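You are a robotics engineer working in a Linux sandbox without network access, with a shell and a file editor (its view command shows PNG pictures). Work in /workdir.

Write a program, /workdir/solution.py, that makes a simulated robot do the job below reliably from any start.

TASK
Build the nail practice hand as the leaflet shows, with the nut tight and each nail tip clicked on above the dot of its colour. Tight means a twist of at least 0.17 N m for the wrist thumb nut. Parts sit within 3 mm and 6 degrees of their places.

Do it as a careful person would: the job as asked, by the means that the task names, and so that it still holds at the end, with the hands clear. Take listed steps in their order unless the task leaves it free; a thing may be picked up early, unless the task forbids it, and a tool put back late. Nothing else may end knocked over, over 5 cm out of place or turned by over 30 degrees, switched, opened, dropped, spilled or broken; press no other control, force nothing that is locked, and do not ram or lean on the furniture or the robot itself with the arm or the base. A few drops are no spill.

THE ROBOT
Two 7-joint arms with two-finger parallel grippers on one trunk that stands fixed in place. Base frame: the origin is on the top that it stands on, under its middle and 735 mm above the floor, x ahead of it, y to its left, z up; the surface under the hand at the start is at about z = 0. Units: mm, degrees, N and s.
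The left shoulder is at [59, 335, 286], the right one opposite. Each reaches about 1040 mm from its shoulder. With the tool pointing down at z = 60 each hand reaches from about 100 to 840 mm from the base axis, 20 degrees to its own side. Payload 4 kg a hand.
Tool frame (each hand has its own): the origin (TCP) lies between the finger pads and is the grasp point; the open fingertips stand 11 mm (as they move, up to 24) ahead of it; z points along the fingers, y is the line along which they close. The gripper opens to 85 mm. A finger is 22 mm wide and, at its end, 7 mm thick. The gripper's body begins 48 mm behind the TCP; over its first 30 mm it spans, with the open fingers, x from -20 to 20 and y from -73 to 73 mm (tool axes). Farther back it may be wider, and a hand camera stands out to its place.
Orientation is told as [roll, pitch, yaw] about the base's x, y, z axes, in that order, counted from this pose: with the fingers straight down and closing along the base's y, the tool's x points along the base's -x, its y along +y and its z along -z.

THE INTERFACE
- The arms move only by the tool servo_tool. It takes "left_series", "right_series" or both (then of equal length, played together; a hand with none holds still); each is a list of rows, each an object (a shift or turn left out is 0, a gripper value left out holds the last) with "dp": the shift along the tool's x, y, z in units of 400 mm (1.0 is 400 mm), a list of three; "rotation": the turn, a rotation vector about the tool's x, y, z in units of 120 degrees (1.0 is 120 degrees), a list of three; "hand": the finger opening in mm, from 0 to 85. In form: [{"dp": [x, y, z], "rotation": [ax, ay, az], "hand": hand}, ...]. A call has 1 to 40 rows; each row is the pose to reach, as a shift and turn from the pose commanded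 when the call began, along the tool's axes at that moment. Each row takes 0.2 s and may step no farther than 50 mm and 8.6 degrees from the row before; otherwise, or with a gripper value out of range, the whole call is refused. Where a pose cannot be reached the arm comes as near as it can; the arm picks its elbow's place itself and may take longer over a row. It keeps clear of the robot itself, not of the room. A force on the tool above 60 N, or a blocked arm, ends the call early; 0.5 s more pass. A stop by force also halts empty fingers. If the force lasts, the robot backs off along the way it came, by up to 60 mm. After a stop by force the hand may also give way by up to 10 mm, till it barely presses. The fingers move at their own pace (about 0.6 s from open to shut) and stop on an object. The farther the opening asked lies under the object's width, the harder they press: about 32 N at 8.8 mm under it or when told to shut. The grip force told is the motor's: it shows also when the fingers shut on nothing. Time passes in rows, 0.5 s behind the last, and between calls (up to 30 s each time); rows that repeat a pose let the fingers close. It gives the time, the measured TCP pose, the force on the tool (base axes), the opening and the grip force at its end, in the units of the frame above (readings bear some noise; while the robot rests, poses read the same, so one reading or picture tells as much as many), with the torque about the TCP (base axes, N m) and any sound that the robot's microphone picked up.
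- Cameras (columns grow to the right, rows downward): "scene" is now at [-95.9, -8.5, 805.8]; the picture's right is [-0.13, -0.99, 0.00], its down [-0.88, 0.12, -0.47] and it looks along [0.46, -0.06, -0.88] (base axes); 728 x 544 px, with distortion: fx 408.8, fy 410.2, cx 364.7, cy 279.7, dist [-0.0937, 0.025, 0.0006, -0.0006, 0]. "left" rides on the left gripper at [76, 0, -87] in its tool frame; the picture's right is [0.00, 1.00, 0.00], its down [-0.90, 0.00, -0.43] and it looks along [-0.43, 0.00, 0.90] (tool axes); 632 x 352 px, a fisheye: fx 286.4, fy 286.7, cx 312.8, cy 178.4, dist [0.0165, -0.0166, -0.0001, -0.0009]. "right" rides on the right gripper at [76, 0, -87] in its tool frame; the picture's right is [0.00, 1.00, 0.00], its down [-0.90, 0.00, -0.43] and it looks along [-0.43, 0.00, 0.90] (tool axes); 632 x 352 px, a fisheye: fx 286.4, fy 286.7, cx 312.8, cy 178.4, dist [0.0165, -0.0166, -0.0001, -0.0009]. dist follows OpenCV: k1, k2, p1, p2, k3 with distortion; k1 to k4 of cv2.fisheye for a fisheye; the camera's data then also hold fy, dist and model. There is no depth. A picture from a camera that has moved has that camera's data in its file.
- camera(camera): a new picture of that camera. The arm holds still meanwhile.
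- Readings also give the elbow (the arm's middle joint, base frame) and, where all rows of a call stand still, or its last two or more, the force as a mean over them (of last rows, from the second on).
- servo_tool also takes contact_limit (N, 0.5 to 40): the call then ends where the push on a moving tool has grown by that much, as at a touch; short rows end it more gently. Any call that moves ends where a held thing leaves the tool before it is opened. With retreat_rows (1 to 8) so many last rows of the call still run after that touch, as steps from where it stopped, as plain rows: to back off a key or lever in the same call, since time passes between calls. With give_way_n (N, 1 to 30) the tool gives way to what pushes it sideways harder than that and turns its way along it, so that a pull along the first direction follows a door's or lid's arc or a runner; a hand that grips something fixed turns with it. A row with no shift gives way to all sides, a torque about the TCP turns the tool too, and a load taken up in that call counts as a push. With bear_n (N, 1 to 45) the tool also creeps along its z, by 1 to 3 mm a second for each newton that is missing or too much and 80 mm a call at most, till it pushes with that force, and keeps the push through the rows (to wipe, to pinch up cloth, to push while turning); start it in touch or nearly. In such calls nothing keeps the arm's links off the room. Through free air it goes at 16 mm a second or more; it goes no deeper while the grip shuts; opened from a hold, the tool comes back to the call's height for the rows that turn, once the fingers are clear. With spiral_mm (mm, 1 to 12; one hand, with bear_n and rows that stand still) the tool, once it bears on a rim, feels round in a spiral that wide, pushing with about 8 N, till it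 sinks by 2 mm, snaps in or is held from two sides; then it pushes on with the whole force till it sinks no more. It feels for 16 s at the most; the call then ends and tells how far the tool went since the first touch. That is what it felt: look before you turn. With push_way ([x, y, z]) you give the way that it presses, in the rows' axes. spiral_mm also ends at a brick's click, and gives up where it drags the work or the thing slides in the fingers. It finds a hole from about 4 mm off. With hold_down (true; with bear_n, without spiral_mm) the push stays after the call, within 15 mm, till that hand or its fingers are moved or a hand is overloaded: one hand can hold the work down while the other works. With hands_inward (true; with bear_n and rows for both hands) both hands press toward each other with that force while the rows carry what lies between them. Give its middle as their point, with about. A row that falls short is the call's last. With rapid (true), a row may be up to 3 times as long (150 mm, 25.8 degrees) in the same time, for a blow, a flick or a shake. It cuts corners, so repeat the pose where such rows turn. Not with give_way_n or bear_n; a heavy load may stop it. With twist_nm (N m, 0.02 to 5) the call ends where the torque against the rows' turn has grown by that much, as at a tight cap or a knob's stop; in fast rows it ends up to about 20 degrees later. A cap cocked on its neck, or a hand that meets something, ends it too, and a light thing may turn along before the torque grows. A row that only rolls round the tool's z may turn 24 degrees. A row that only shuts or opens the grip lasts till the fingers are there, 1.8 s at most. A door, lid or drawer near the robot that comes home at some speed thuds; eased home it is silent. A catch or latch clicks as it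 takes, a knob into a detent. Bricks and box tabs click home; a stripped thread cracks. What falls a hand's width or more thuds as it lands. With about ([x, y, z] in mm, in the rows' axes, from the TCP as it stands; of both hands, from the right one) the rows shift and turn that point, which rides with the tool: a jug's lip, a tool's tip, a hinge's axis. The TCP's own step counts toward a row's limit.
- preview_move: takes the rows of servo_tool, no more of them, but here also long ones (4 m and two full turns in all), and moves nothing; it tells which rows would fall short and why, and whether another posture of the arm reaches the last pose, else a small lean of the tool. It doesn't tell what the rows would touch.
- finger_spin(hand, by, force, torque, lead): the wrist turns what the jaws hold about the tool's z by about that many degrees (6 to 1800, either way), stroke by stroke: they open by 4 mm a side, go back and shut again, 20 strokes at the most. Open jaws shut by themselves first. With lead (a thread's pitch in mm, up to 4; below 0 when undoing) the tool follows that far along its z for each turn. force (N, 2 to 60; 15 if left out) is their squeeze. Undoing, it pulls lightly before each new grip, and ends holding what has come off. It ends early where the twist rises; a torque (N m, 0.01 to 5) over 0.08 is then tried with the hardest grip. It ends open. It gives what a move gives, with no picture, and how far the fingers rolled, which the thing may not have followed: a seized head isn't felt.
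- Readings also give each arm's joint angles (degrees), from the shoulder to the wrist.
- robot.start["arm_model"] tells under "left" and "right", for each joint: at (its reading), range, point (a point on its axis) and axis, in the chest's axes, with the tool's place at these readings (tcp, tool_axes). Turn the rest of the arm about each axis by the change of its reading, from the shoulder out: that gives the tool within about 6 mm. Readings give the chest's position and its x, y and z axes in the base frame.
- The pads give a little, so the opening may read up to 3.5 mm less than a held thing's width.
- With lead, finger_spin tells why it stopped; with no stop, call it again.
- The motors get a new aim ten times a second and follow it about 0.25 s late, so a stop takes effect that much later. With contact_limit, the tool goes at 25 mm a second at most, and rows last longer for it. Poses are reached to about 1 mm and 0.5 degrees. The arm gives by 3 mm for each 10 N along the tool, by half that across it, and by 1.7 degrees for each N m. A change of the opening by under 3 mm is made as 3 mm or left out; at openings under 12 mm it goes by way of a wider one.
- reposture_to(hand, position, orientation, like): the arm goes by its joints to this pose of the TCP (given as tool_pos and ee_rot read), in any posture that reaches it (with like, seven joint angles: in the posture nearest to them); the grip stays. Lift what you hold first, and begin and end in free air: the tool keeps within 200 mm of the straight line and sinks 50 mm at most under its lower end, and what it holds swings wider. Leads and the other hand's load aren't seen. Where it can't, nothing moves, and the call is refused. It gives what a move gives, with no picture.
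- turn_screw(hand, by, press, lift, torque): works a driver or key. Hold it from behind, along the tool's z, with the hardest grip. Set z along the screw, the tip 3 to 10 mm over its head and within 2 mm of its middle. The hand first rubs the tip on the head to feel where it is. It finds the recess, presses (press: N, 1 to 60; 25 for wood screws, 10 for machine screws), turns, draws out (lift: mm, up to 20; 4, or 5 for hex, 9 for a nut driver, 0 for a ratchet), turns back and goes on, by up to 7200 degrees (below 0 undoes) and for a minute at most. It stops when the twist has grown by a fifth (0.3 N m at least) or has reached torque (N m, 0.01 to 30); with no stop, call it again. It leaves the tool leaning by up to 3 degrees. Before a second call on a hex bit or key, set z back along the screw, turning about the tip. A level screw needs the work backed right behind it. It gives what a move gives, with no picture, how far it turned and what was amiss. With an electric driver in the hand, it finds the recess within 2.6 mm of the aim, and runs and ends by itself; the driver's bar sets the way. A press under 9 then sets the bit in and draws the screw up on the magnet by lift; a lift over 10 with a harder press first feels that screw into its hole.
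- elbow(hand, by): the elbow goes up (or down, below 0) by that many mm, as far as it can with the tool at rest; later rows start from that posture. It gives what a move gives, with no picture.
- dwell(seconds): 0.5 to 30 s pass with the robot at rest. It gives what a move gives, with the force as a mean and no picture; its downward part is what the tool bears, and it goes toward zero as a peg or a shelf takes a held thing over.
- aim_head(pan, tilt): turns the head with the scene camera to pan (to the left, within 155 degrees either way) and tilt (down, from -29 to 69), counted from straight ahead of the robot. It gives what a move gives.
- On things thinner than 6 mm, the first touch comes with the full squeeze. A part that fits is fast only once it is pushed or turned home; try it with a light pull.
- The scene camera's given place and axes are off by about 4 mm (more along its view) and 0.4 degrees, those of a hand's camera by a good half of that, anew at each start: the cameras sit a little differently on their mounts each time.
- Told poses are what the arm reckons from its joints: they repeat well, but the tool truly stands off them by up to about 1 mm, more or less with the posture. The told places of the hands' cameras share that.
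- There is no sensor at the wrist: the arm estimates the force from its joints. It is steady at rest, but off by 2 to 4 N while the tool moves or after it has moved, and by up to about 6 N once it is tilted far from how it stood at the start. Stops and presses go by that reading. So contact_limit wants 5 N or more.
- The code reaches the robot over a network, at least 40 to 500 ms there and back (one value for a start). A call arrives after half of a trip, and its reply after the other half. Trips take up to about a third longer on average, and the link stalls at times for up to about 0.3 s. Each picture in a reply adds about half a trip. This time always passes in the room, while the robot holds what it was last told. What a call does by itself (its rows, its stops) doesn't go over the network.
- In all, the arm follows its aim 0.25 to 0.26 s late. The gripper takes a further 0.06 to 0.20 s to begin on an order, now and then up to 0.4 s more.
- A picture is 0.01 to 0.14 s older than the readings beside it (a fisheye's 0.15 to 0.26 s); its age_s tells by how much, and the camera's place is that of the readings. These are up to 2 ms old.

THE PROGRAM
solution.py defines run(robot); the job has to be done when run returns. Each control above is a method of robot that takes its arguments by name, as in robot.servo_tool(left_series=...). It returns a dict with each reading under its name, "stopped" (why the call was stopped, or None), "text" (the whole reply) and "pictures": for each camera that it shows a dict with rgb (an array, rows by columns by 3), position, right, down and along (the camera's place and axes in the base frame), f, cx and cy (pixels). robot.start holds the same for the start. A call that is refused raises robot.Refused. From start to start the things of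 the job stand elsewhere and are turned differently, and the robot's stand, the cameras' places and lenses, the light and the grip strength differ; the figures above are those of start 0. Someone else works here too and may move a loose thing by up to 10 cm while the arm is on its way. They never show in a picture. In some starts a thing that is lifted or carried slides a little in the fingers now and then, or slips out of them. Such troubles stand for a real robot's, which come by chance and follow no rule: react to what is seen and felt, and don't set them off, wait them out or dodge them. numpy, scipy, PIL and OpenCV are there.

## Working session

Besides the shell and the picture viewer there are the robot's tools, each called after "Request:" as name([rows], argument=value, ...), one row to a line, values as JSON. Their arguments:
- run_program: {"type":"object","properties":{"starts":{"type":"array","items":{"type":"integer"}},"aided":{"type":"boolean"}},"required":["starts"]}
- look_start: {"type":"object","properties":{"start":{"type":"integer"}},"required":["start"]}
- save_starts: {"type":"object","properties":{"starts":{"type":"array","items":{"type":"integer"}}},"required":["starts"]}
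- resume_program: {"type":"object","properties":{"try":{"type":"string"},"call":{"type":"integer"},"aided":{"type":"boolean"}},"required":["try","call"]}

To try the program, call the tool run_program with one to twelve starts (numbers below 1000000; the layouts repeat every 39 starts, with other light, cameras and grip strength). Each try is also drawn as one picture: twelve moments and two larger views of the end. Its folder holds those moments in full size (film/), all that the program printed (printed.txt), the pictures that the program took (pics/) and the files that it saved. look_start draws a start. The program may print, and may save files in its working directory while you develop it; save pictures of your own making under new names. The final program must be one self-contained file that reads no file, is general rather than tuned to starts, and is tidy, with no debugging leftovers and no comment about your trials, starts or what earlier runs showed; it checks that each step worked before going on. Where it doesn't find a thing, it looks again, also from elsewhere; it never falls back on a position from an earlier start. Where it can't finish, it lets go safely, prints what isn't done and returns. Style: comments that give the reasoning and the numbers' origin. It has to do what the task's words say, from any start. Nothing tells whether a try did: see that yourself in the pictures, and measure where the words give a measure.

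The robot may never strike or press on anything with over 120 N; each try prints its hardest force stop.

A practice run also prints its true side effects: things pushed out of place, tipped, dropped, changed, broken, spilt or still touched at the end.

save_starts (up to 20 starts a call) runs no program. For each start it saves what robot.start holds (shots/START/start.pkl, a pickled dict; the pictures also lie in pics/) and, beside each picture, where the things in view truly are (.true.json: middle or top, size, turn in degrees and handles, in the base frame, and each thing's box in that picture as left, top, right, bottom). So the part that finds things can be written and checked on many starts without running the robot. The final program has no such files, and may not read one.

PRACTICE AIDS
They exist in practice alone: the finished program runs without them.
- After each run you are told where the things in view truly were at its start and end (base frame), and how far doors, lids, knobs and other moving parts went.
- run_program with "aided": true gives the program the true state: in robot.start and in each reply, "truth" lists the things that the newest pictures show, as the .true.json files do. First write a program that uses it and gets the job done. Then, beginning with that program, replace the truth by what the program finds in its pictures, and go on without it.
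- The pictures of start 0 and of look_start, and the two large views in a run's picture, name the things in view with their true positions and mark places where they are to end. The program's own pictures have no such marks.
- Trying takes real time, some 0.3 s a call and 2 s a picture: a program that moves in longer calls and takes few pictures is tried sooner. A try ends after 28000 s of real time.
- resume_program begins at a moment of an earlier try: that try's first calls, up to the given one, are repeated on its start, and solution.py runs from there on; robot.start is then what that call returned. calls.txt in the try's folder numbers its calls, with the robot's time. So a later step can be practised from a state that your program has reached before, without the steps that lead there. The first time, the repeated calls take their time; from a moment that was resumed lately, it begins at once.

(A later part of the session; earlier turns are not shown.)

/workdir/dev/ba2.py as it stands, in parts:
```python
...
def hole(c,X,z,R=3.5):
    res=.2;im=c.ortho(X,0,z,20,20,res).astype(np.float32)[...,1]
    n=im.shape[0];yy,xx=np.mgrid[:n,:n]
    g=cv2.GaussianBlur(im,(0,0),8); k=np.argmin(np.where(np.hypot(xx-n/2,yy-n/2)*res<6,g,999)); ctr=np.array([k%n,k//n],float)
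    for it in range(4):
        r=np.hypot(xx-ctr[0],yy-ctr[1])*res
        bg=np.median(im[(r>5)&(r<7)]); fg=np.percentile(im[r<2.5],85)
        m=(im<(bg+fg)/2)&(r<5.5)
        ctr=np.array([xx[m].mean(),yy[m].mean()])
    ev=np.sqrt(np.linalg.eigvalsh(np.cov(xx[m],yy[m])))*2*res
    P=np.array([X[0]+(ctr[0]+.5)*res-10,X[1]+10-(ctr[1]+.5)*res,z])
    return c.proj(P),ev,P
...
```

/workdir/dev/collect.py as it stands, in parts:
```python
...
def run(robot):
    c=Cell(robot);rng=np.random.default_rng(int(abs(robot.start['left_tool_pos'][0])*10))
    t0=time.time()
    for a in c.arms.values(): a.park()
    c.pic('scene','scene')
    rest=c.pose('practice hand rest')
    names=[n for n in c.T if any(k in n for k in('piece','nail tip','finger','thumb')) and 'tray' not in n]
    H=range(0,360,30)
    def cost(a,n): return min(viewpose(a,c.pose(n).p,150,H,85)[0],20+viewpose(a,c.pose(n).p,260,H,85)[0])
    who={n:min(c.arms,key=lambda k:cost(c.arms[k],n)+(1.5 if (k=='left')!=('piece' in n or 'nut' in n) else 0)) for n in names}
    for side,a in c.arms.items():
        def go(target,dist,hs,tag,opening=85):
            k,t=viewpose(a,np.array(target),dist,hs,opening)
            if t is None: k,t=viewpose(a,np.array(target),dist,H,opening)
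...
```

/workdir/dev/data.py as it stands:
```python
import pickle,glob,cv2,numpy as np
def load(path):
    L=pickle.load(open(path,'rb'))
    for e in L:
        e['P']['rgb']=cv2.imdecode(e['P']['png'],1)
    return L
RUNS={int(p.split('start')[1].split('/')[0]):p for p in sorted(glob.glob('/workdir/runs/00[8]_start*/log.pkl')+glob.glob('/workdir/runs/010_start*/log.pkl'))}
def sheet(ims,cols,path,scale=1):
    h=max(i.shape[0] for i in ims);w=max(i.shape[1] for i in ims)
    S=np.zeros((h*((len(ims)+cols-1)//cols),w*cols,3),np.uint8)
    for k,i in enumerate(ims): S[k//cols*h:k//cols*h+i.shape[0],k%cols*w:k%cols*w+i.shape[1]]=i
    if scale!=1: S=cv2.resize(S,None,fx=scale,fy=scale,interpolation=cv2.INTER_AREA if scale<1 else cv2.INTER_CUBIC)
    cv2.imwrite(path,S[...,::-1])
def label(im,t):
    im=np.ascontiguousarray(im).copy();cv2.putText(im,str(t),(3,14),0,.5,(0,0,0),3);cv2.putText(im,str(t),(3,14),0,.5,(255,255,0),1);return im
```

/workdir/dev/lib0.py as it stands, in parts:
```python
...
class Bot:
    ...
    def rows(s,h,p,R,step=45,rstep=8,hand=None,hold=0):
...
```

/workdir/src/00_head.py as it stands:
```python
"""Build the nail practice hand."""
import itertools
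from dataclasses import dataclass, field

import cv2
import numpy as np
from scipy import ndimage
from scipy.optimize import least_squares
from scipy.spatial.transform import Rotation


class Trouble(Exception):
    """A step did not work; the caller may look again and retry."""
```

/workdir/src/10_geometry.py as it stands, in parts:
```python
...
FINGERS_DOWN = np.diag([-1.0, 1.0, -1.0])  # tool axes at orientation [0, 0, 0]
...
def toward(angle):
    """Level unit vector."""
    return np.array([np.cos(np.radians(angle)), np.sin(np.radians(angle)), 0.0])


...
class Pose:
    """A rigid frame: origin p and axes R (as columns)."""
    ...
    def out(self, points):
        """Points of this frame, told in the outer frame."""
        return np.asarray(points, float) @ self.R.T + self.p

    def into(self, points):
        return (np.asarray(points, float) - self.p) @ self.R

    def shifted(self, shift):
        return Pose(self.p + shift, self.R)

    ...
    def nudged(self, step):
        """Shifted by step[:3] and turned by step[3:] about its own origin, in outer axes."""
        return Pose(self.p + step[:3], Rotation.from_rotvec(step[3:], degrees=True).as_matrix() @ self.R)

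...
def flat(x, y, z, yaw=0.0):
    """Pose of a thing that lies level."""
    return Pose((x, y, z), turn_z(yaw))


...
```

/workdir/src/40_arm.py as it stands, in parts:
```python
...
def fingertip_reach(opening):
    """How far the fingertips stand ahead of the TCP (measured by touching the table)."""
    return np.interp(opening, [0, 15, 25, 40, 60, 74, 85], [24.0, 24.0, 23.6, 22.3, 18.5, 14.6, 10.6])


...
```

View /workdir/tmp/a.png

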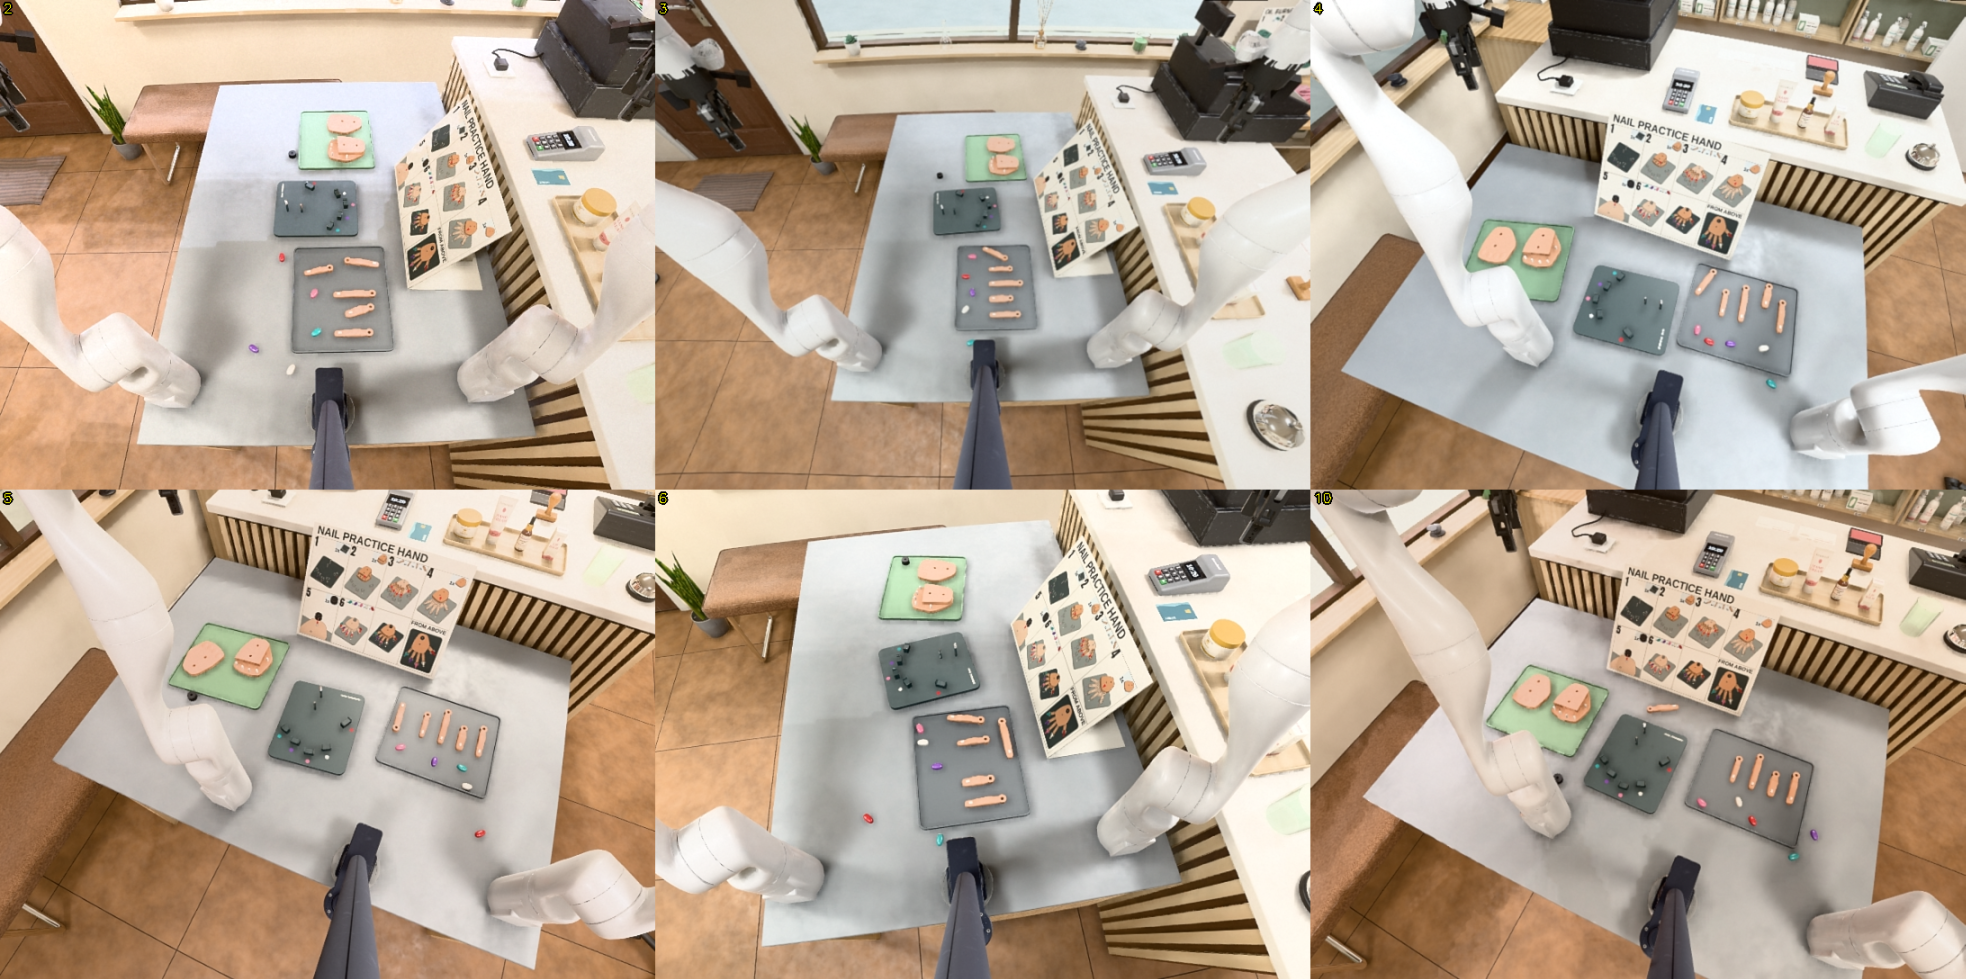

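View /workdir/tmp/b.png

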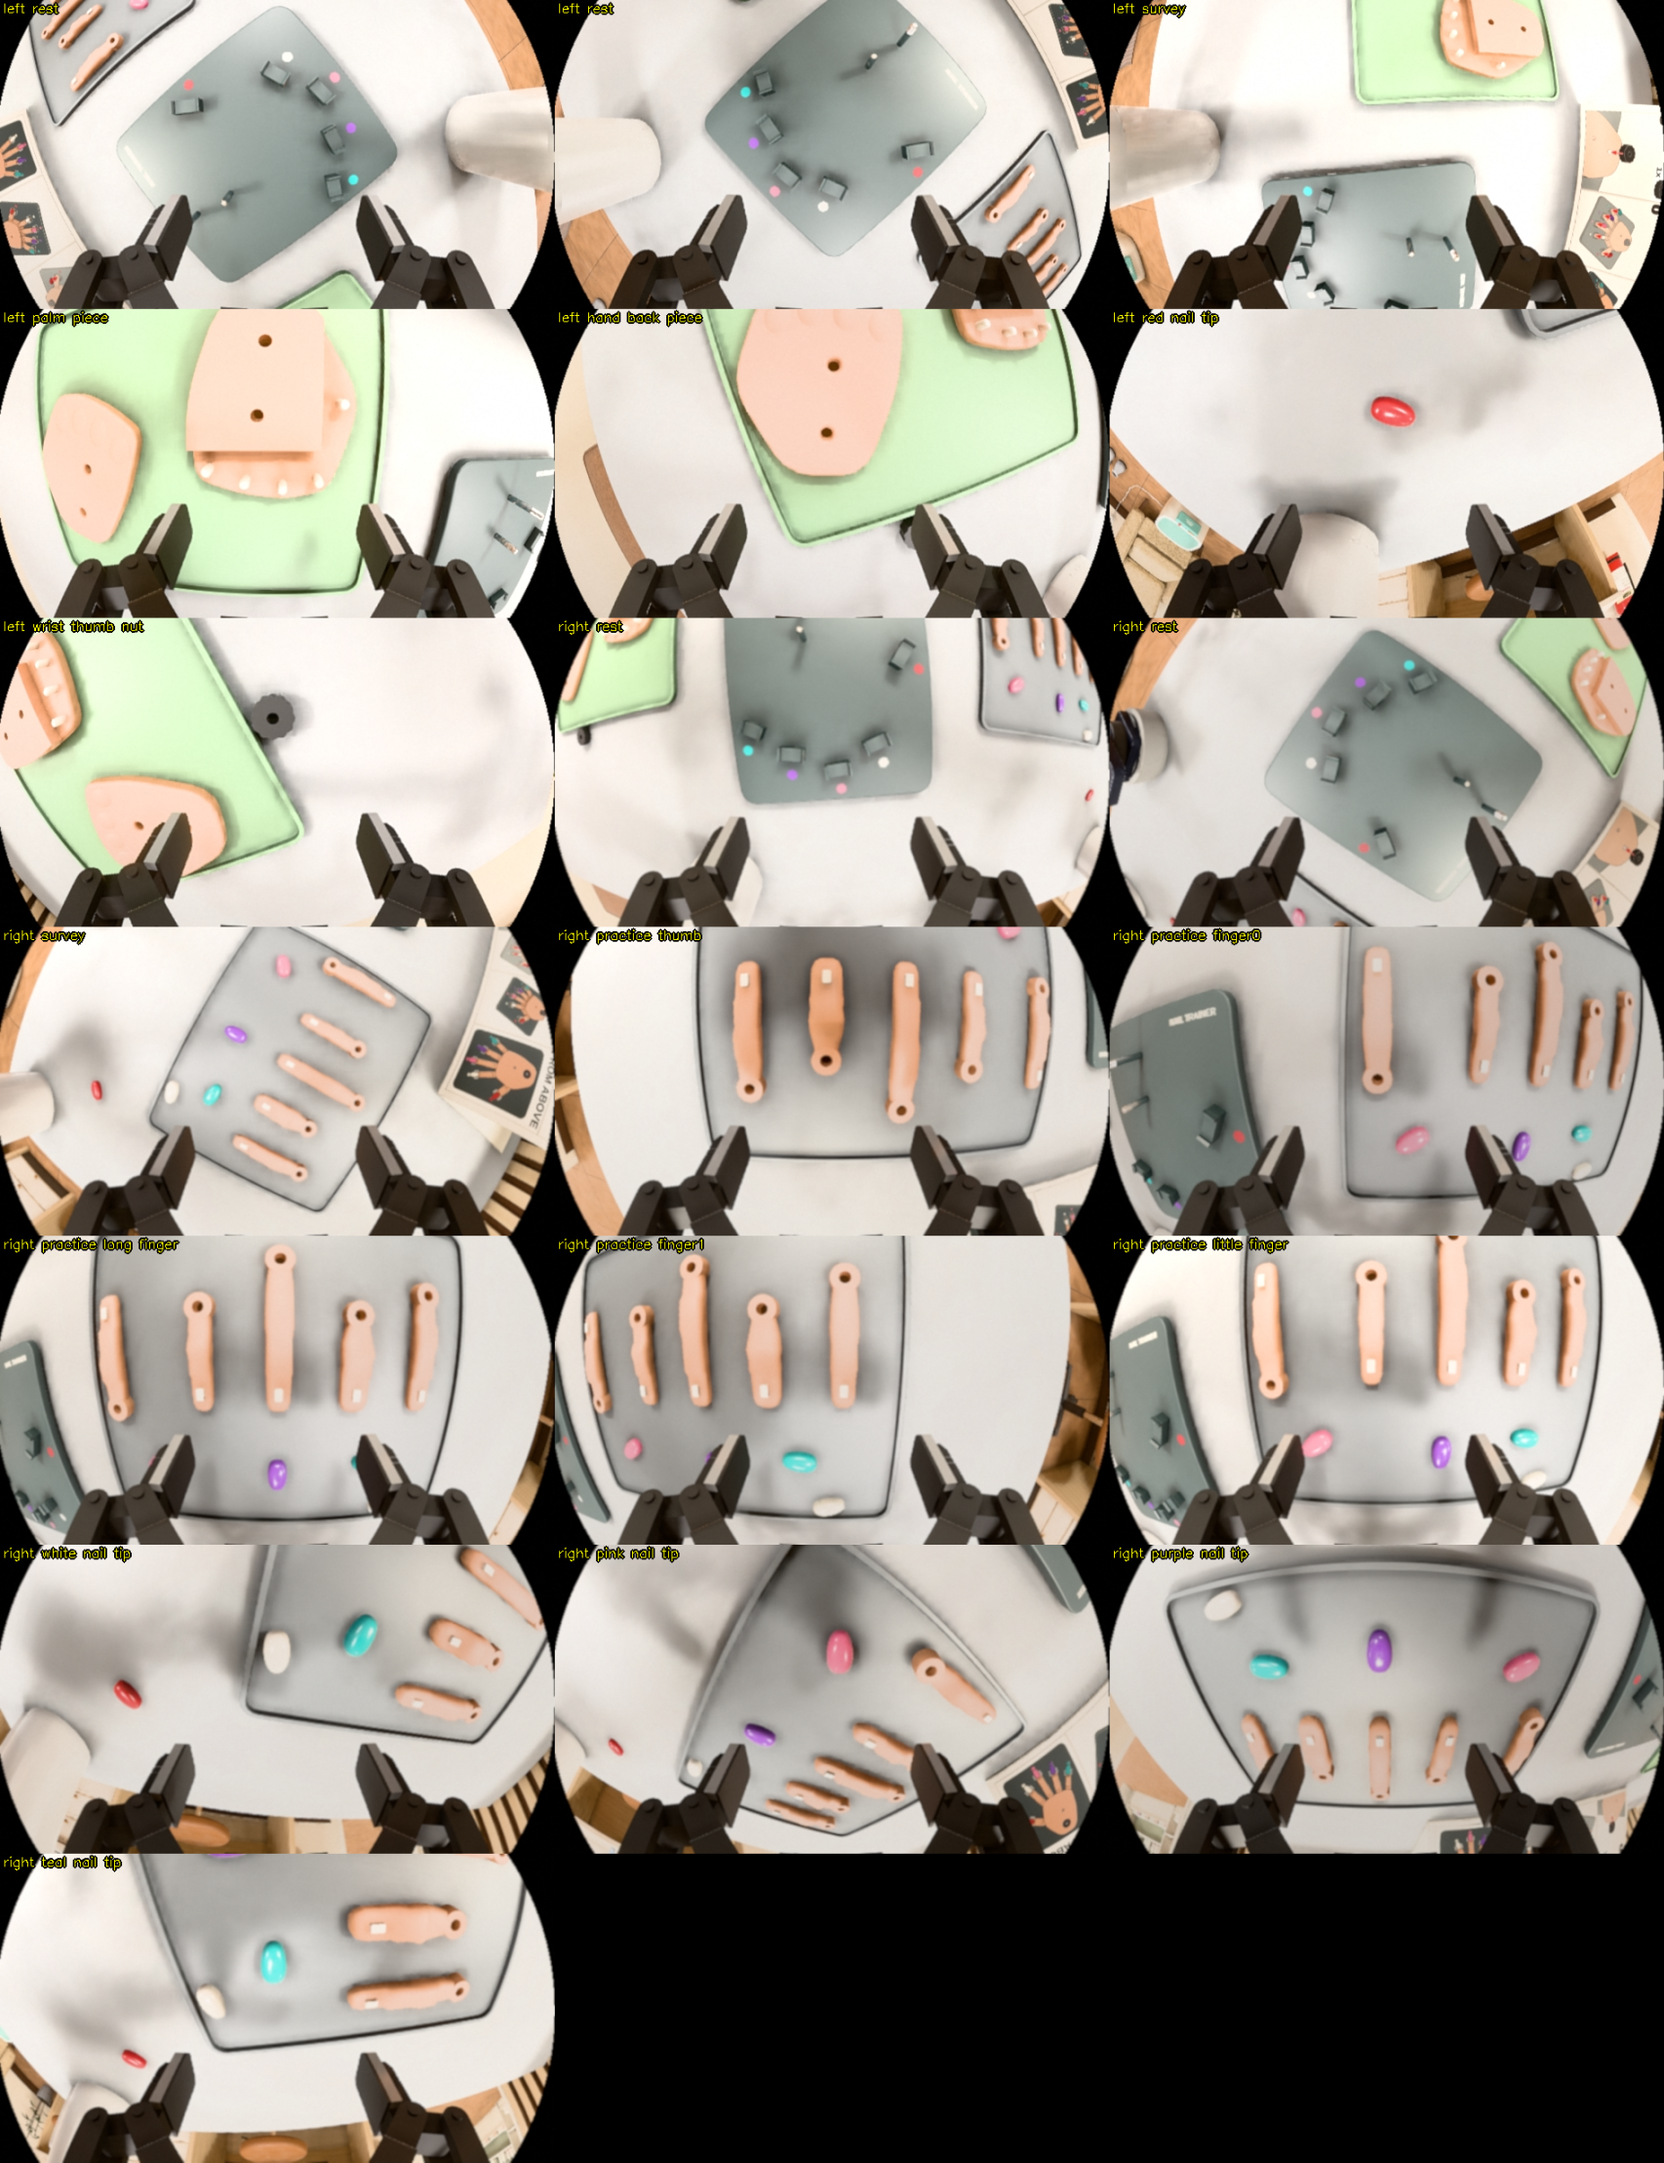

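```bash
cd /workdir
cat > src/20_vision.py <<'E'


# --------------------------------------------------------------------------
# Seeing: pictures, and fitting a known shape to the edges in them
# --------------------------------------------------------------------------
class Solid:
    """A convex piece of a thing, given by points; a flat one is a mark on a face (a hole, a dot).

    `tint` holds the weights of red, green and blue whose sum rises on stepping into its outline;
    pieces of one tint merge into one outline. Without a tint it only hides what lies behind it.
    """

    def __init__(self, points, tint=None, weight=1.0):
        self.points, self.tint, self.weight = np.array(points, float), tint, weight
        self.planes = None
        if np.ptp(self.points[:, 2]) > 0:
            hull = ConvexHull(self.points)
            self.points, self.planes = self.points[hull.vertices], np.unique(hull.equations.round(6), axis=0)

    def rim(self, eye, spacing):
        """Points along the outline as seen from `eye`, and the outline's outward normals in space."""
        rays = self.points - eye
        axis = rays.mean(0) / np.linalg.norm(rays.mean(0))
        across = np.cross(axis, np.eye(3)[np.argmin(np.abs(axis))])
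        seen = (rays @ np.stack([across, np.cross(axis, across)], 1)) / (rays @ axis)[:, None]
        corners = self.points[cv2.convexHull(np.float32(1000 * seen), returnPoints=False)[:, 0]]
        sides = np.roll(corners, -1, 0) - corners
        normals = np.cross(sides, corners - eye)
        lengths = np.linalg.norm(normals, axis=1)
        normals /= lengths[:, None] + 1e-9
        normals *= np.sign(np.sum(normals * (corners - self.points.mean(0))))
        ends = np.cumsum(lengths) / np.linalg.norm(rays.mean(0))
        count = max(int(ends[-1] / spacing), 12)
        along = (np.arange(count) + 0.5) * ends[-1] / count
        k = np.searchsorted(ends, along)
        share = 1 - (ends[k] - along) / np.diff(ends, prepend=0)[k]
        return corners[k] + share[:, None] * sides[k], normals[k]

    def crossed(self, eye, points, behind=False, margin=0.0):
        """Whether it lies between the eye and each point; with `behind`, anywhere on that line of sight."""
        if self.planes is None:
            return np.zeros(len(points), bool)
        height = self.planes[:, :3] @ eye + self.planes[:, 3] - margin
        slope = (points - eye) @ self.planes[:, :3].T
        cuts = -height / np.where(np.abs(slope) < 1e-9, 1e-9, slope)
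        enters = np.where(slope < 0, cuts, 0).max(1)
        leaves = np.where(slope >= 0, cuts, np.inf).min(1)
        return (enters < leaves) & (behind | (enters < 1 - (1.0 + 2 * margin) / np.linalg.norm(points - eye, axis=1)))


def circle(x, y, z, radius, count=24):
    return np.array([(x, y, z) + radius * toward(angle) for angle in np.arange(count) * 360 / count])


def prism(outline, bottom, top):
    return np.array([(x, y, z) for x, y, *_ in outline for z in (bottom, top)])


def oblong(x, y, width, length, corner=0.0):
    """Outline of a rectangle with rounded corners."""
    arcs = circle(0, 0, 0, corner, 20) + 1e-6
    return (arcs + np.sign(arcs) * (width / 2 - corner, length / 2 - corner, 0) + (x, y, 0))[:, :2]


def jaw_solids(opening):
    """The jaws as the hand camera sees them, in the tool frame."""
    tip, inner = fingertip_reach(opening), opening / 2
    pad = [(x, inner + y, tip - z) for x in (-11, 11) for y, z in ((0, 0), (7.5, 0), (0, 39), (13, 39))]
    link = [(x, y, z) for x in (-19, 19) for y, z in
            ((inner + 2, tip - 40), (inner + 30, tip - 48), (8, -85), (70, -85))]
    return [Solid(np.array(points) * (1, side, 1)) for points in (pad, link) for side in (1, -1)]


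class Picture:
    """A picture with its camera. `blinds` are (pose, solids) of things known to block the view."""

    def __init__(self, data, mount=np.zeros(6), blinds=()):
        self.rgb, self.blinds = np.float32(data["rgb"]), list(blinds)
        self.focal, self.centre = np.array([data["f"], data["fy"]]), np.array([data["cx"], data["cy"]])
        self.bend, self.fisheye = np.array(data["dist"]), data["model"] == "fisheye"
        axes = Rotation.from_matrix(np.array([data["right"], data["down"], data["along"]]).T)
        self.told = Pose(data["position"], axes.as_matrix())
        self.remount(mount)

    def remount(self, mount):
        self.camera = self.told * flat(0, 0, 0).nudged(mount)

    def pixels(self, points):
        q = self.camera.into(points)
        off_axis = np.hypot(q[..., 0], q[..., 1]) + 1e-9
        angle = np.minimum(np.arctan2(off_axis, q[..., 2]), 1.3)
        if self.fisheye:
            radius = angle * np.polyval(np.r_[self.bend[::-1], 1], angle ** 2)
        else:  # the tangential terms shift by under a pixel and are left out
            radius = np.tan(angle) * np.polyval(np.r_[self.bend[[4, 1, 0]], 1], np.minimum(np.tan(angle) ** 2, 2))
        return q[..., :2] * (radius / off_axis)[..., None] * self.focal + self.centre

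    def colours(self, pixels):
        """Colours at a two-dimensional array of pixel places."""
        return cv2.remap(self.rgb, np.float32(pixels), None, cv2.INTER_LINEAR, borderMode=cv2.BORDER_REPLICATE)

    def frames(self, pixels, margin=3):
        inside = ((pixels > margin) & (pixels < np.array(self.rgb.shape[1::-1]) - 1 - margin)).all(-1)
        if self.fisheye:  # black beyond the lens's circle
            inside &= np.linalg.norm(pixels - self.centre, axis=-1) < 308 - margin
        return inside

    def shows(self, points, margin=1.5):
        clear = self.frames(self.pixels(points))
        for pose, solids in self.blinds:
            for solid in solids:
                clear &= ~solid.crossed(pose.into(self.camera.p), pose.into(points), margin=margin)
        return clear

    def scale_at(self, point):
        """Millimetres a pixel."""
        return np.linalg.norm(point - self.camera.p) / self.focal[0]


class TopView:
    """A picture laid out on a level square: x along the columns, y along the rows."""

    def __init__(self, picture, centre, size, step):
        self.step, self.corner = step, np.array(centre, float) - (size / 2, size / 2, 0)
        count = int(size / step) + 1
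        pixels = picture.pixels(self.place(np.stack(np.meshgrid(np.arange(count), np.arange(count)), -1)))
        self.rgb = picture.colours(pixels)
        coarse = np.arange(0, count + 5, 6)  # hidden parts are found on a coarser grid, to save time
        places = self.place(np.stack(np.meshgrid(coarse, coarse), -1))
        shown = picture.shows(places.reshape(-1, 3)).reshape(places.shape[:2])
        self.shown = np.kron(shown, np.ones((6, 6), bool))[3:count + 3, 3:count + 3] & picture.frames(pixels)

    def place(self, cells):
        cells = np.asarray(cells, float)
        return self.corner + self.step * np.concatenate([cells, 0 * cells[..., :1]], -1)

    def cell(self, points):
        return (np.asarray(points)[..., :2] - self.corner[:2]) / self.step

    def blurred(self, image, width):
        return cv2.GaussianBlur(np.float32(image), (0, 0), width / self.step)


@dataclass
class Edges:
    """Points of a shape's outline and the edges found next to them in one picture."""
    picture: Picture
    points: np.ndarray  # in the shape's frame
    found: np.ndarray  # pixels
    normals: np.ndarray  # outward, in the picture
    weights: np.ndarray  # 0 where there is no edge
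    pieces: np.ndarray  # which solid each point belongs to
    hidden: int  # how many more points are out of sight

    def misses(self, pose):
        return np.sum((self.picture.pixels(pose.out(self.points)) - self.found) * self.normals, 1)


def find_edges(picture, solids, pose, reach):
    """Look up to `reach` pixels to both sides of the outline for a step in each piece's tint."""
    eye, scale = pose.into(picture.camera.p), picture.scale_at(pose.p)
    points, outward, pieces = [], [], []
    for k, solid in enumerate(solids):
        if solid.tint is not None:
            rim, normals = solid.rim(eye, max(3 * scale, np.ptp(solid.points) / 25))
            free = np.ones(len(rim), bool)
            for other in solids:
                if other is not solid:
                    merges = other.tint == solid.tint
                    free &= ~other.crossed(eye, rim + merges * scale * normals, behind=merges)
            points.append(rim[free])
            outward.append(normals[free])
            pieces += [k] * free.sum()
    points, outward, pieces = np.vstack(points), np.vstack(outward), np.array(pieces, int)
    shown = picture.shows(pose.out(points), margin=1.0 + scale)
    points, outward, pieces = points[shown], outward[shown], pieces[shown]
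    if len(points) < 6:
        return None
    pixels = picture.pixels(pose.out(points))
    normals = picture.pixels(pose.out(points + 0.1 * outward)) - pixels
    normals /= np.linalg.norm(normals, axis=1, keepdims=True)
    offsets = np.arange(-round(reach) - 2, round(reach) + 2.1, 0.5)
    lines = pixels[:, None] + offsets[:, None] * normals[:, None]
    sideways = normals[:, None, ::-1] * (1, -1)
    colours = sum(picture.colours(lines + k * sideways) for k in (-1, 0, 1)) / 3
    tints = np.array([solids[k].tint for k in pieces], float)
    fall = -2 * ndimage.gaussian_filter1d(np.einsum("nsc,nc->ns", colours, tints), 1.5, order=1, mode="nearest")
    peaks = (fall >= np.roll(fall, 1, 1)) & (fall > np.roll(fall, -1, 1)) & (np.abs(offsets) <= reach + 1)
    liking = np.where(peaks, fall, 0) * np.exp(-0.5 * (offsets / reach) ** 2)
    k, n = np.clip(liking.argmax(1), 1, len(offsets) - 2), np.arange(len(points))
    before, peak, after = fall[n, k - 1], fall[n, k], fall[n, k + 1]
    place = offsets[k] + 0.25 * (after - before) / np.maximum(2 * peak - before - after, 1e-3)
    # Tints are scaled so that grain makes steps of about 1 a pixel, and clear edges 5 or more.
    weights = np.clip((peak - 1.5) / 4, 0, 1) * peaks[n, k] * [solids[k].weight for k in pieces]
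    return Edges(picture, points, pixels + place[:, None] * normals, normals, weights, pieces, int((~shown).sum()))


@dataclass
class Fit:
    pose: Pose
    match: float = 0.0  # share of the visible outline that lies on an edge, 0 to 1
    seen: float = 0.0  # share of the outline that is visible
    edges: list = field(default_factory=list)


def fit(pictures, solids, guess, spread, reach=4.0, axes=np.eye(3)):
    """Shift and turn a shape until its outline lies on the edges of the pictures.

    `spread` tells how far it may be from the guess (3 shifts and 3 turns, along `axes`);
    `reach` (mm) how far from the outline edges are looked for at first.
    """
    spread = np.maximum(spread, 1e-3)

    def moved(step):
        return guess.nudged(np.r_[axes @ step[:3], axes @ step[3:]])

    step, sets = np.zeros(6), []
    for share in (1.0, 1.0, 0.6, 0.3, 0.0, 0.0):
        reaches = [max(share * reach / picture.scale_at(guess.p), 2.0) for picture in pictures]
        sets = [find_edges(picture, solids, moved(step), r) for picture, r in zip(pictures, reaches)]
        sets = [edges for edges in sets if edges]
        if not sets:
            return Fit(guess)
        weights = np.concatenate([edges.weights for edges in sets])

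        def misses(step):
            pose = moved(step)
            return np.concatenate([edges.misses(pose) for edges in sets])

        slopes = np.stack([misses(step + 0.05 * e) - misses(step) for e in np.eye(6)], 1) / 0.05
        for _ in range(3):  # Gauss-Newton; an edge far from the rest's consensus counts less and less
            miss = misses(step)
            trust = weights / (1 + (miss / (0.35 * max(reaches))) ** 2) ** 2
            step = step - np.linalg.solve((slopes.T * trust) @ slopes + np.diag(spread ** -2.0),
                                          (slopes.T * trust) @ miss + step / spread ** 2)
    possible = sum(solids[k].weight for edges in sets for k in edges.pieces)
    match = np.sum(weights * np.exp(-0.5 * misses(step) ** 2)) / possible
    return Fit(moved(step), match, len(weights) / (len(weights) + sum(edges.hidden for edges in sets)), sets)
E
sed -i 's/^from scipy.spatial.transform/from scipy.spatial import ConvexHull\nfrom scipy.spatial.transform/' src/00_head.py
cat > dev/lib.py <<'E'
import sys,glob;sys.path.insert(0,'/workdir/dev')
for _f in sorted(glob.glob('/workdir/src/[0-8]*.py')): exec(compile(open(_f).read(),_f,'exec'))
from data import *
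import pickle,os
def tpose(t): return flat(t['centre'][0],t['centre'][1],t['foot_top_z'][0],t['yaw'])
def toolpose(e):
    s=e['cam'];r=e['read'];return Pose(r[s+'_tool_pos'],Rotation.from_euler('xyz',r[s+'_ee_rot'],degrees=True).as_matrix()@FINGERS_DOWN)
MOUNT=pickle.load(open('/workdir/tmp/mount.pkl','rb')) if os.path.exists('/workdir/tmp/mount.pkl') else {}
def pic(e,s=None):
    b=[] if e['cam']=='scene' else [(toolpose(e),jaw_solids(e['read'][e['cam']+'_opening']))]
    return Picture(e['P'],MOUNT.get((s,e['cam']),np.zeros(6)),b)
def crop(p,centre,half,zoom,edges=(),pose=None,pts=()):
    c=p.pixels(np.asarray(centre,float));h=half/p.scale_at(np.asarray(centre,float));z=zoom/(2*h)
    M=np.array([[z,0,zoom/2-z*c[0]],[0,z,zoom/2-z*c[1]]]);im=cv2.warpAffine(p.rgb,M,(zoom,zoom),flags=cv2.INTER_CUBIC).clip(0,255).astype(np.uint8)
    def dot(uv,col):
        for q in (uv*z+M[:,2]).reshape(-1,2): cv2.circle(im,tuple(int(v) for v in q*16),16,col,-1,cv2.LINE_AA,4)
    for e in edges:
        if e.picture is p:
            dot(p.pixels(pose.out(e.points)),(0,0,255));dot(e.found[e.weights>.3],(0,200,0))
    for q in pts: dot(p.pixels(q),(255,0,255))
    return im
E
cat > dev/cal.py <<'E'
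from lib import *
D0=np.array([(85.6,6.7),(47,-81.9),(4.9,-105.3),(-41.9,-87.9),(-83,-60.6)]);Z0=14.
TINT=[(1,-.5,-.5),(.33,.33,.33),(.8,-.3,0),(.2,-.6,.8),(-.7,.5,.4)]
obs=[];ims=[]
for s,path in RUNS.items():
    for i,e in enumerate(load(path)):
        if e['cam']=='scene' or not any(t['name']=='practice hand rest' for t in e['truth']): continue
        p=pic(e);T=tpose(e['world']['practice hand rest'])
        S=[Solid(circle(*d,Z0,5),t) for d,t in zip(D0,TINT)]
        if p.shows(T.out(np.c_[D0,[Z0]*5])).sum()<4 or np.linalg.norm(p.camera.p-T.p)>300: continue
        f=fit([p],S,T,[5,5,4,.5,.5,1],reach=7)
        got=[]
        for k in range(5):
            c=f.pose.out([*D0[k],Z0]);v=c-p.camera.p
            if -v[2]/np.linalg.norm(v)<.7: continue
            g=fit([p],[Solid(circle(0,0,0,5),TINT[k])],Pose(c,np.eye(3)),[2,2,0,0,0,0],reach=2)
            m=g.edges[0].misses(g.pose) if g.edges else None
            if g.seen==1 and g.match>.75 and m.std()<.3: got.append((k,p.pixels(g.pose.p),-m.mean()*p.scale_at(c)))
        if len(got)>=3: obs.append((s,e['cam'],tuple(T.p[:2])+(round(T.yaw),),p,got,e['tag']))
print(len(obs),'radius excess',np.mean([g[2] for o in obs for g in o[4]]))
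cams=sorted({o[:2] for o in obs});rests=sorted({(o[0],o[2]) for o in obs})
def unpack(x): return np.c_[x[:10].reshape(5,2),[x[10]]*5],x[11:11+6*len(cams)].reshape(-1,6),x[11+6*len(cams):11+6*len(cams)+3*len(rests)].reshape(-1,3),x[11+6*len(cams)+3*len(rests):].reshape(-1,3)
def res(x,show=False):
    D,M,R,K=unpack(x);r=[]
    for n,(s,c,T,p,got,tag) in enumerate(obs):
        p.remount(M[cams.index((s,c))]);d=R[rests.index((s,T))];P=flat(T[0]+d[0],T[1]+d[1],0,T[2]+d[2]).shifted(K[n])
        r.append((p.pixels(P.out(D[[g[0] for g in got]]))-[g[1] for g in got]).ravel()/.15)
    if show: print('px rms',np.concatenate(r).std()*.15)
    return np.concatenate(r+[(M/[2,2,2.5,.2,.2,.2]).ravel(),(R/[.6,.6,.3]).ravel(),K.ravel()/.35])
x=np.r_[D0.ravel(),Z0,np.zeros(6*len(cams)+3*len(rests)+3*len(obs))]
o=least_squares(res,x,loss='soft_l1',max_nfev=8);res(o.x,1);D,M,R,K=unpack(o.x)
np.set_printoptions(precision=2,suppress=True,linewidth=150)
print(D);print('sd',np.sqrt(np.diag(np.linalg.inv(o.jac.T@o.jac)))[:11]);print('mount sd',M.std(0),'mean',M.mean(0),'rest',R.std(0),'kin',K.std(0))
print(M[:8])
pickle.dump({c:m for c,m in zip(cams,M)},open('/workdir/tmp/mount.pkl','wb'))
pickle.dump({k:flat(k[1][0]+d[0],k[1][1]+d[1],0,k[1][2]+d[2]).__dict__ for k,d in zip(rests,R)},open('/workdir/tmp/rests.pkl','wb'))
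print(len(cams))
E
cd dev && time python3 cal.py
```

```text
58 radius excess -0.0829608911879987
px rms 0.9659691155292864
[[  85.65    6.82   13.61]
 [  46.87  -81.55   13.61]
 [   4.8  -104.92   13.61]
 [ -41.95  -87.41   13.61]
 [ -83.06  -59.93   13.61]]
sd [0.36 0.3  0.29 0.28 0.26 0.33 0.28 0.29 0.36 0.28 0.91]
mount sd [0.08 0.08 0.09 0.3  0.32 0.11] mean [ 0.03  0.04 -0.01 -0.14  0.1  -0.01] rest [0.24 0.25 0.17] kin [0.11 0.11 0.05]
[[ 0.03 -0.02 -0.07  0.06  0.1   0.15]
 [ 0.07  0.15 -0.11 -0.55  0.26 -0.16]
 [-0.09  0.18 -0.08 -0.66 -0.32  0.05]
 [ 0.18  0.01  0.09 -0.12  0.7   0.11]
 [ 0.01  0.04  0.1  -0.22 -0.01 -0.04]
 [-0.03  0.04  0.02 -0.13 -0.15  0.09]
 [-0.08  0.13 -0.04 -0.46 -0.26  0.07]
 [-0.07  0.04 -0.12 -0.11 -0.33  0.03]]
28
real	0m12.447s
user	0m12.912s
sys	0m0.160s
```

```bash
cd /workdir/dev && python3 - <<'E'
s=open('cal.py').read()
s=s.replace("o=least_squares(res,x,loss='soft_l1',max_nfev=8);res(o.x,1);D,M,R,K=unpack(o.x)",
"""for it in range(4):
    r=res(x);J=np.stack([(res(x+.01*e)-r)/.01 for e in np.eye(len(x))],1)
    for j in range(4):
        w=np.ones(len(r)) if it==0 else 1/(1+(r/3)**2)
        dx=-np.linalg.solve((J.T*w)@J,(J.T*w)@r);x=x+dx;r=res(x)
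    res(x,1)
D,M,R,K=unpack(x)""").replace("o.jac.T@o.jac","J.T@J")
open('cal.py','w').write(s)
E
time python3 cal.py
```

```text
58 radius excess -0.0829608911879987
px rms 0.07603061132654074
px rms 0.07522679029810252
px rms 0.07515525339271577
px rms 0.0751459827671819
[[  85.73    6.82   13.94]
 [  46.68  -81.42   13.94]
 [   4.56 -104.68   13.94]
 [ -42.06  -87.1    13.94]
 [ -82.96  -59.58   13.94]]
sd [0.27 0.23 0.24 0.22 0.23 0.24 0.23 0.22 0.27 0.22 0.71]
mount sd [1.27 1.26 1.85 0.08 0.1  0.14] mean [ 0.43  0.67  0.16 -0.01  0.01  0.01] rest [0.52 0.35 0.18] kin [0.42 0.5  0.26]
[[ 0.96  0.15 -0.56  0.07  0.1   0.21]
 [ 1.03  2.41 -3.15 -0.07  0.04 -0.19]
 [-1.68  2.82 -3.17 -0.15  0.06  0.03]
 [ 2.33 -0.17  1.94 -0.11  0.03  0.17]
 [ 0.11  0.34  3.49 -0.13  0.02 -0.21]
 [ 0.39  0.72  2.16 -0.01 -0.22  0.34]
 [-1.19  2.65 -0.62 -0.03 -0.06 -0.12]
 [-1.59  0.27 -1.6  -0.    0.07  0.23]]
28
real	0m12.165s
user	0m12.793s
sys	0m0.120s
```

```bash
cd /workdir/dev && cat > avg.py <<'E'
from lib import *
# averaged rectified views of each kind, for reading off the shapes
from collections import defaultdict
A=defaultdict(list)
for s,path in RUNS.items():
    for e in load(path):
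        if e['cam']=='scene': continue
        p=None
        for t in e['truth']:
            n=t['name']
            if not any(k in n for k in('piece','nail tip','finger','thumb')) or 'tray' in n: continue
            p=p or pic(e,s);T=tpose(t);v=T.into(p.camera.p)
            if np.linalg.norm(v)<260: A[n].append((s,e['tag'],v,p,T))
def views(n,half,sel,k,zoom=300):
    out=[]
    for s,tag,v,p,T in sorted(A[n],key=lambda a:sel(a[2])):
        if p.shows(T.out(circle(0,0,8,half*.6,8))).all(): out.append(label(crop(p,T.p+[0,0,8],half,zoom),f'{s} {v.round()}'))
        if len(out)==k: break
    return out
top=lambda v:np.linalg.norm(v)+3*np.hypot(v[0],v[1])
side=lambda v:np.linalg.norm(v)-1.2*abs(v[0])+abs(v[1])
if __name__=='__main__':
    ims=views('practice thumb',40,top,2,400)+views('practice thumb',40,side,2,400)+views('practice little finger',42,top,2,400)+views('practice little finger',42,side,2,400)+views('practice finger',48,top,2,400)+views('practice finger',48,side,2,400)+views('palm piece',70,top,2,400)+views('hand back piece',70,top,1,400)+views('hand back piece',70,side,1,400)
    sheet(ims,4,'../tmp/a.png')
    ims=[]
    for c in('red','white','teal'): ims+=views(c+' nail tip',18,top,5,200)+views(c+' nail tip',18,side,3,200)
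    ims+=views('wrist thumb nut',22,top,5,200)+views('wrist thumb nut',22,side,3,200)
    sheet(ims,8,'../tmp/b.png')
E
python3 avg.py && echo ok
```

```text
ok
```

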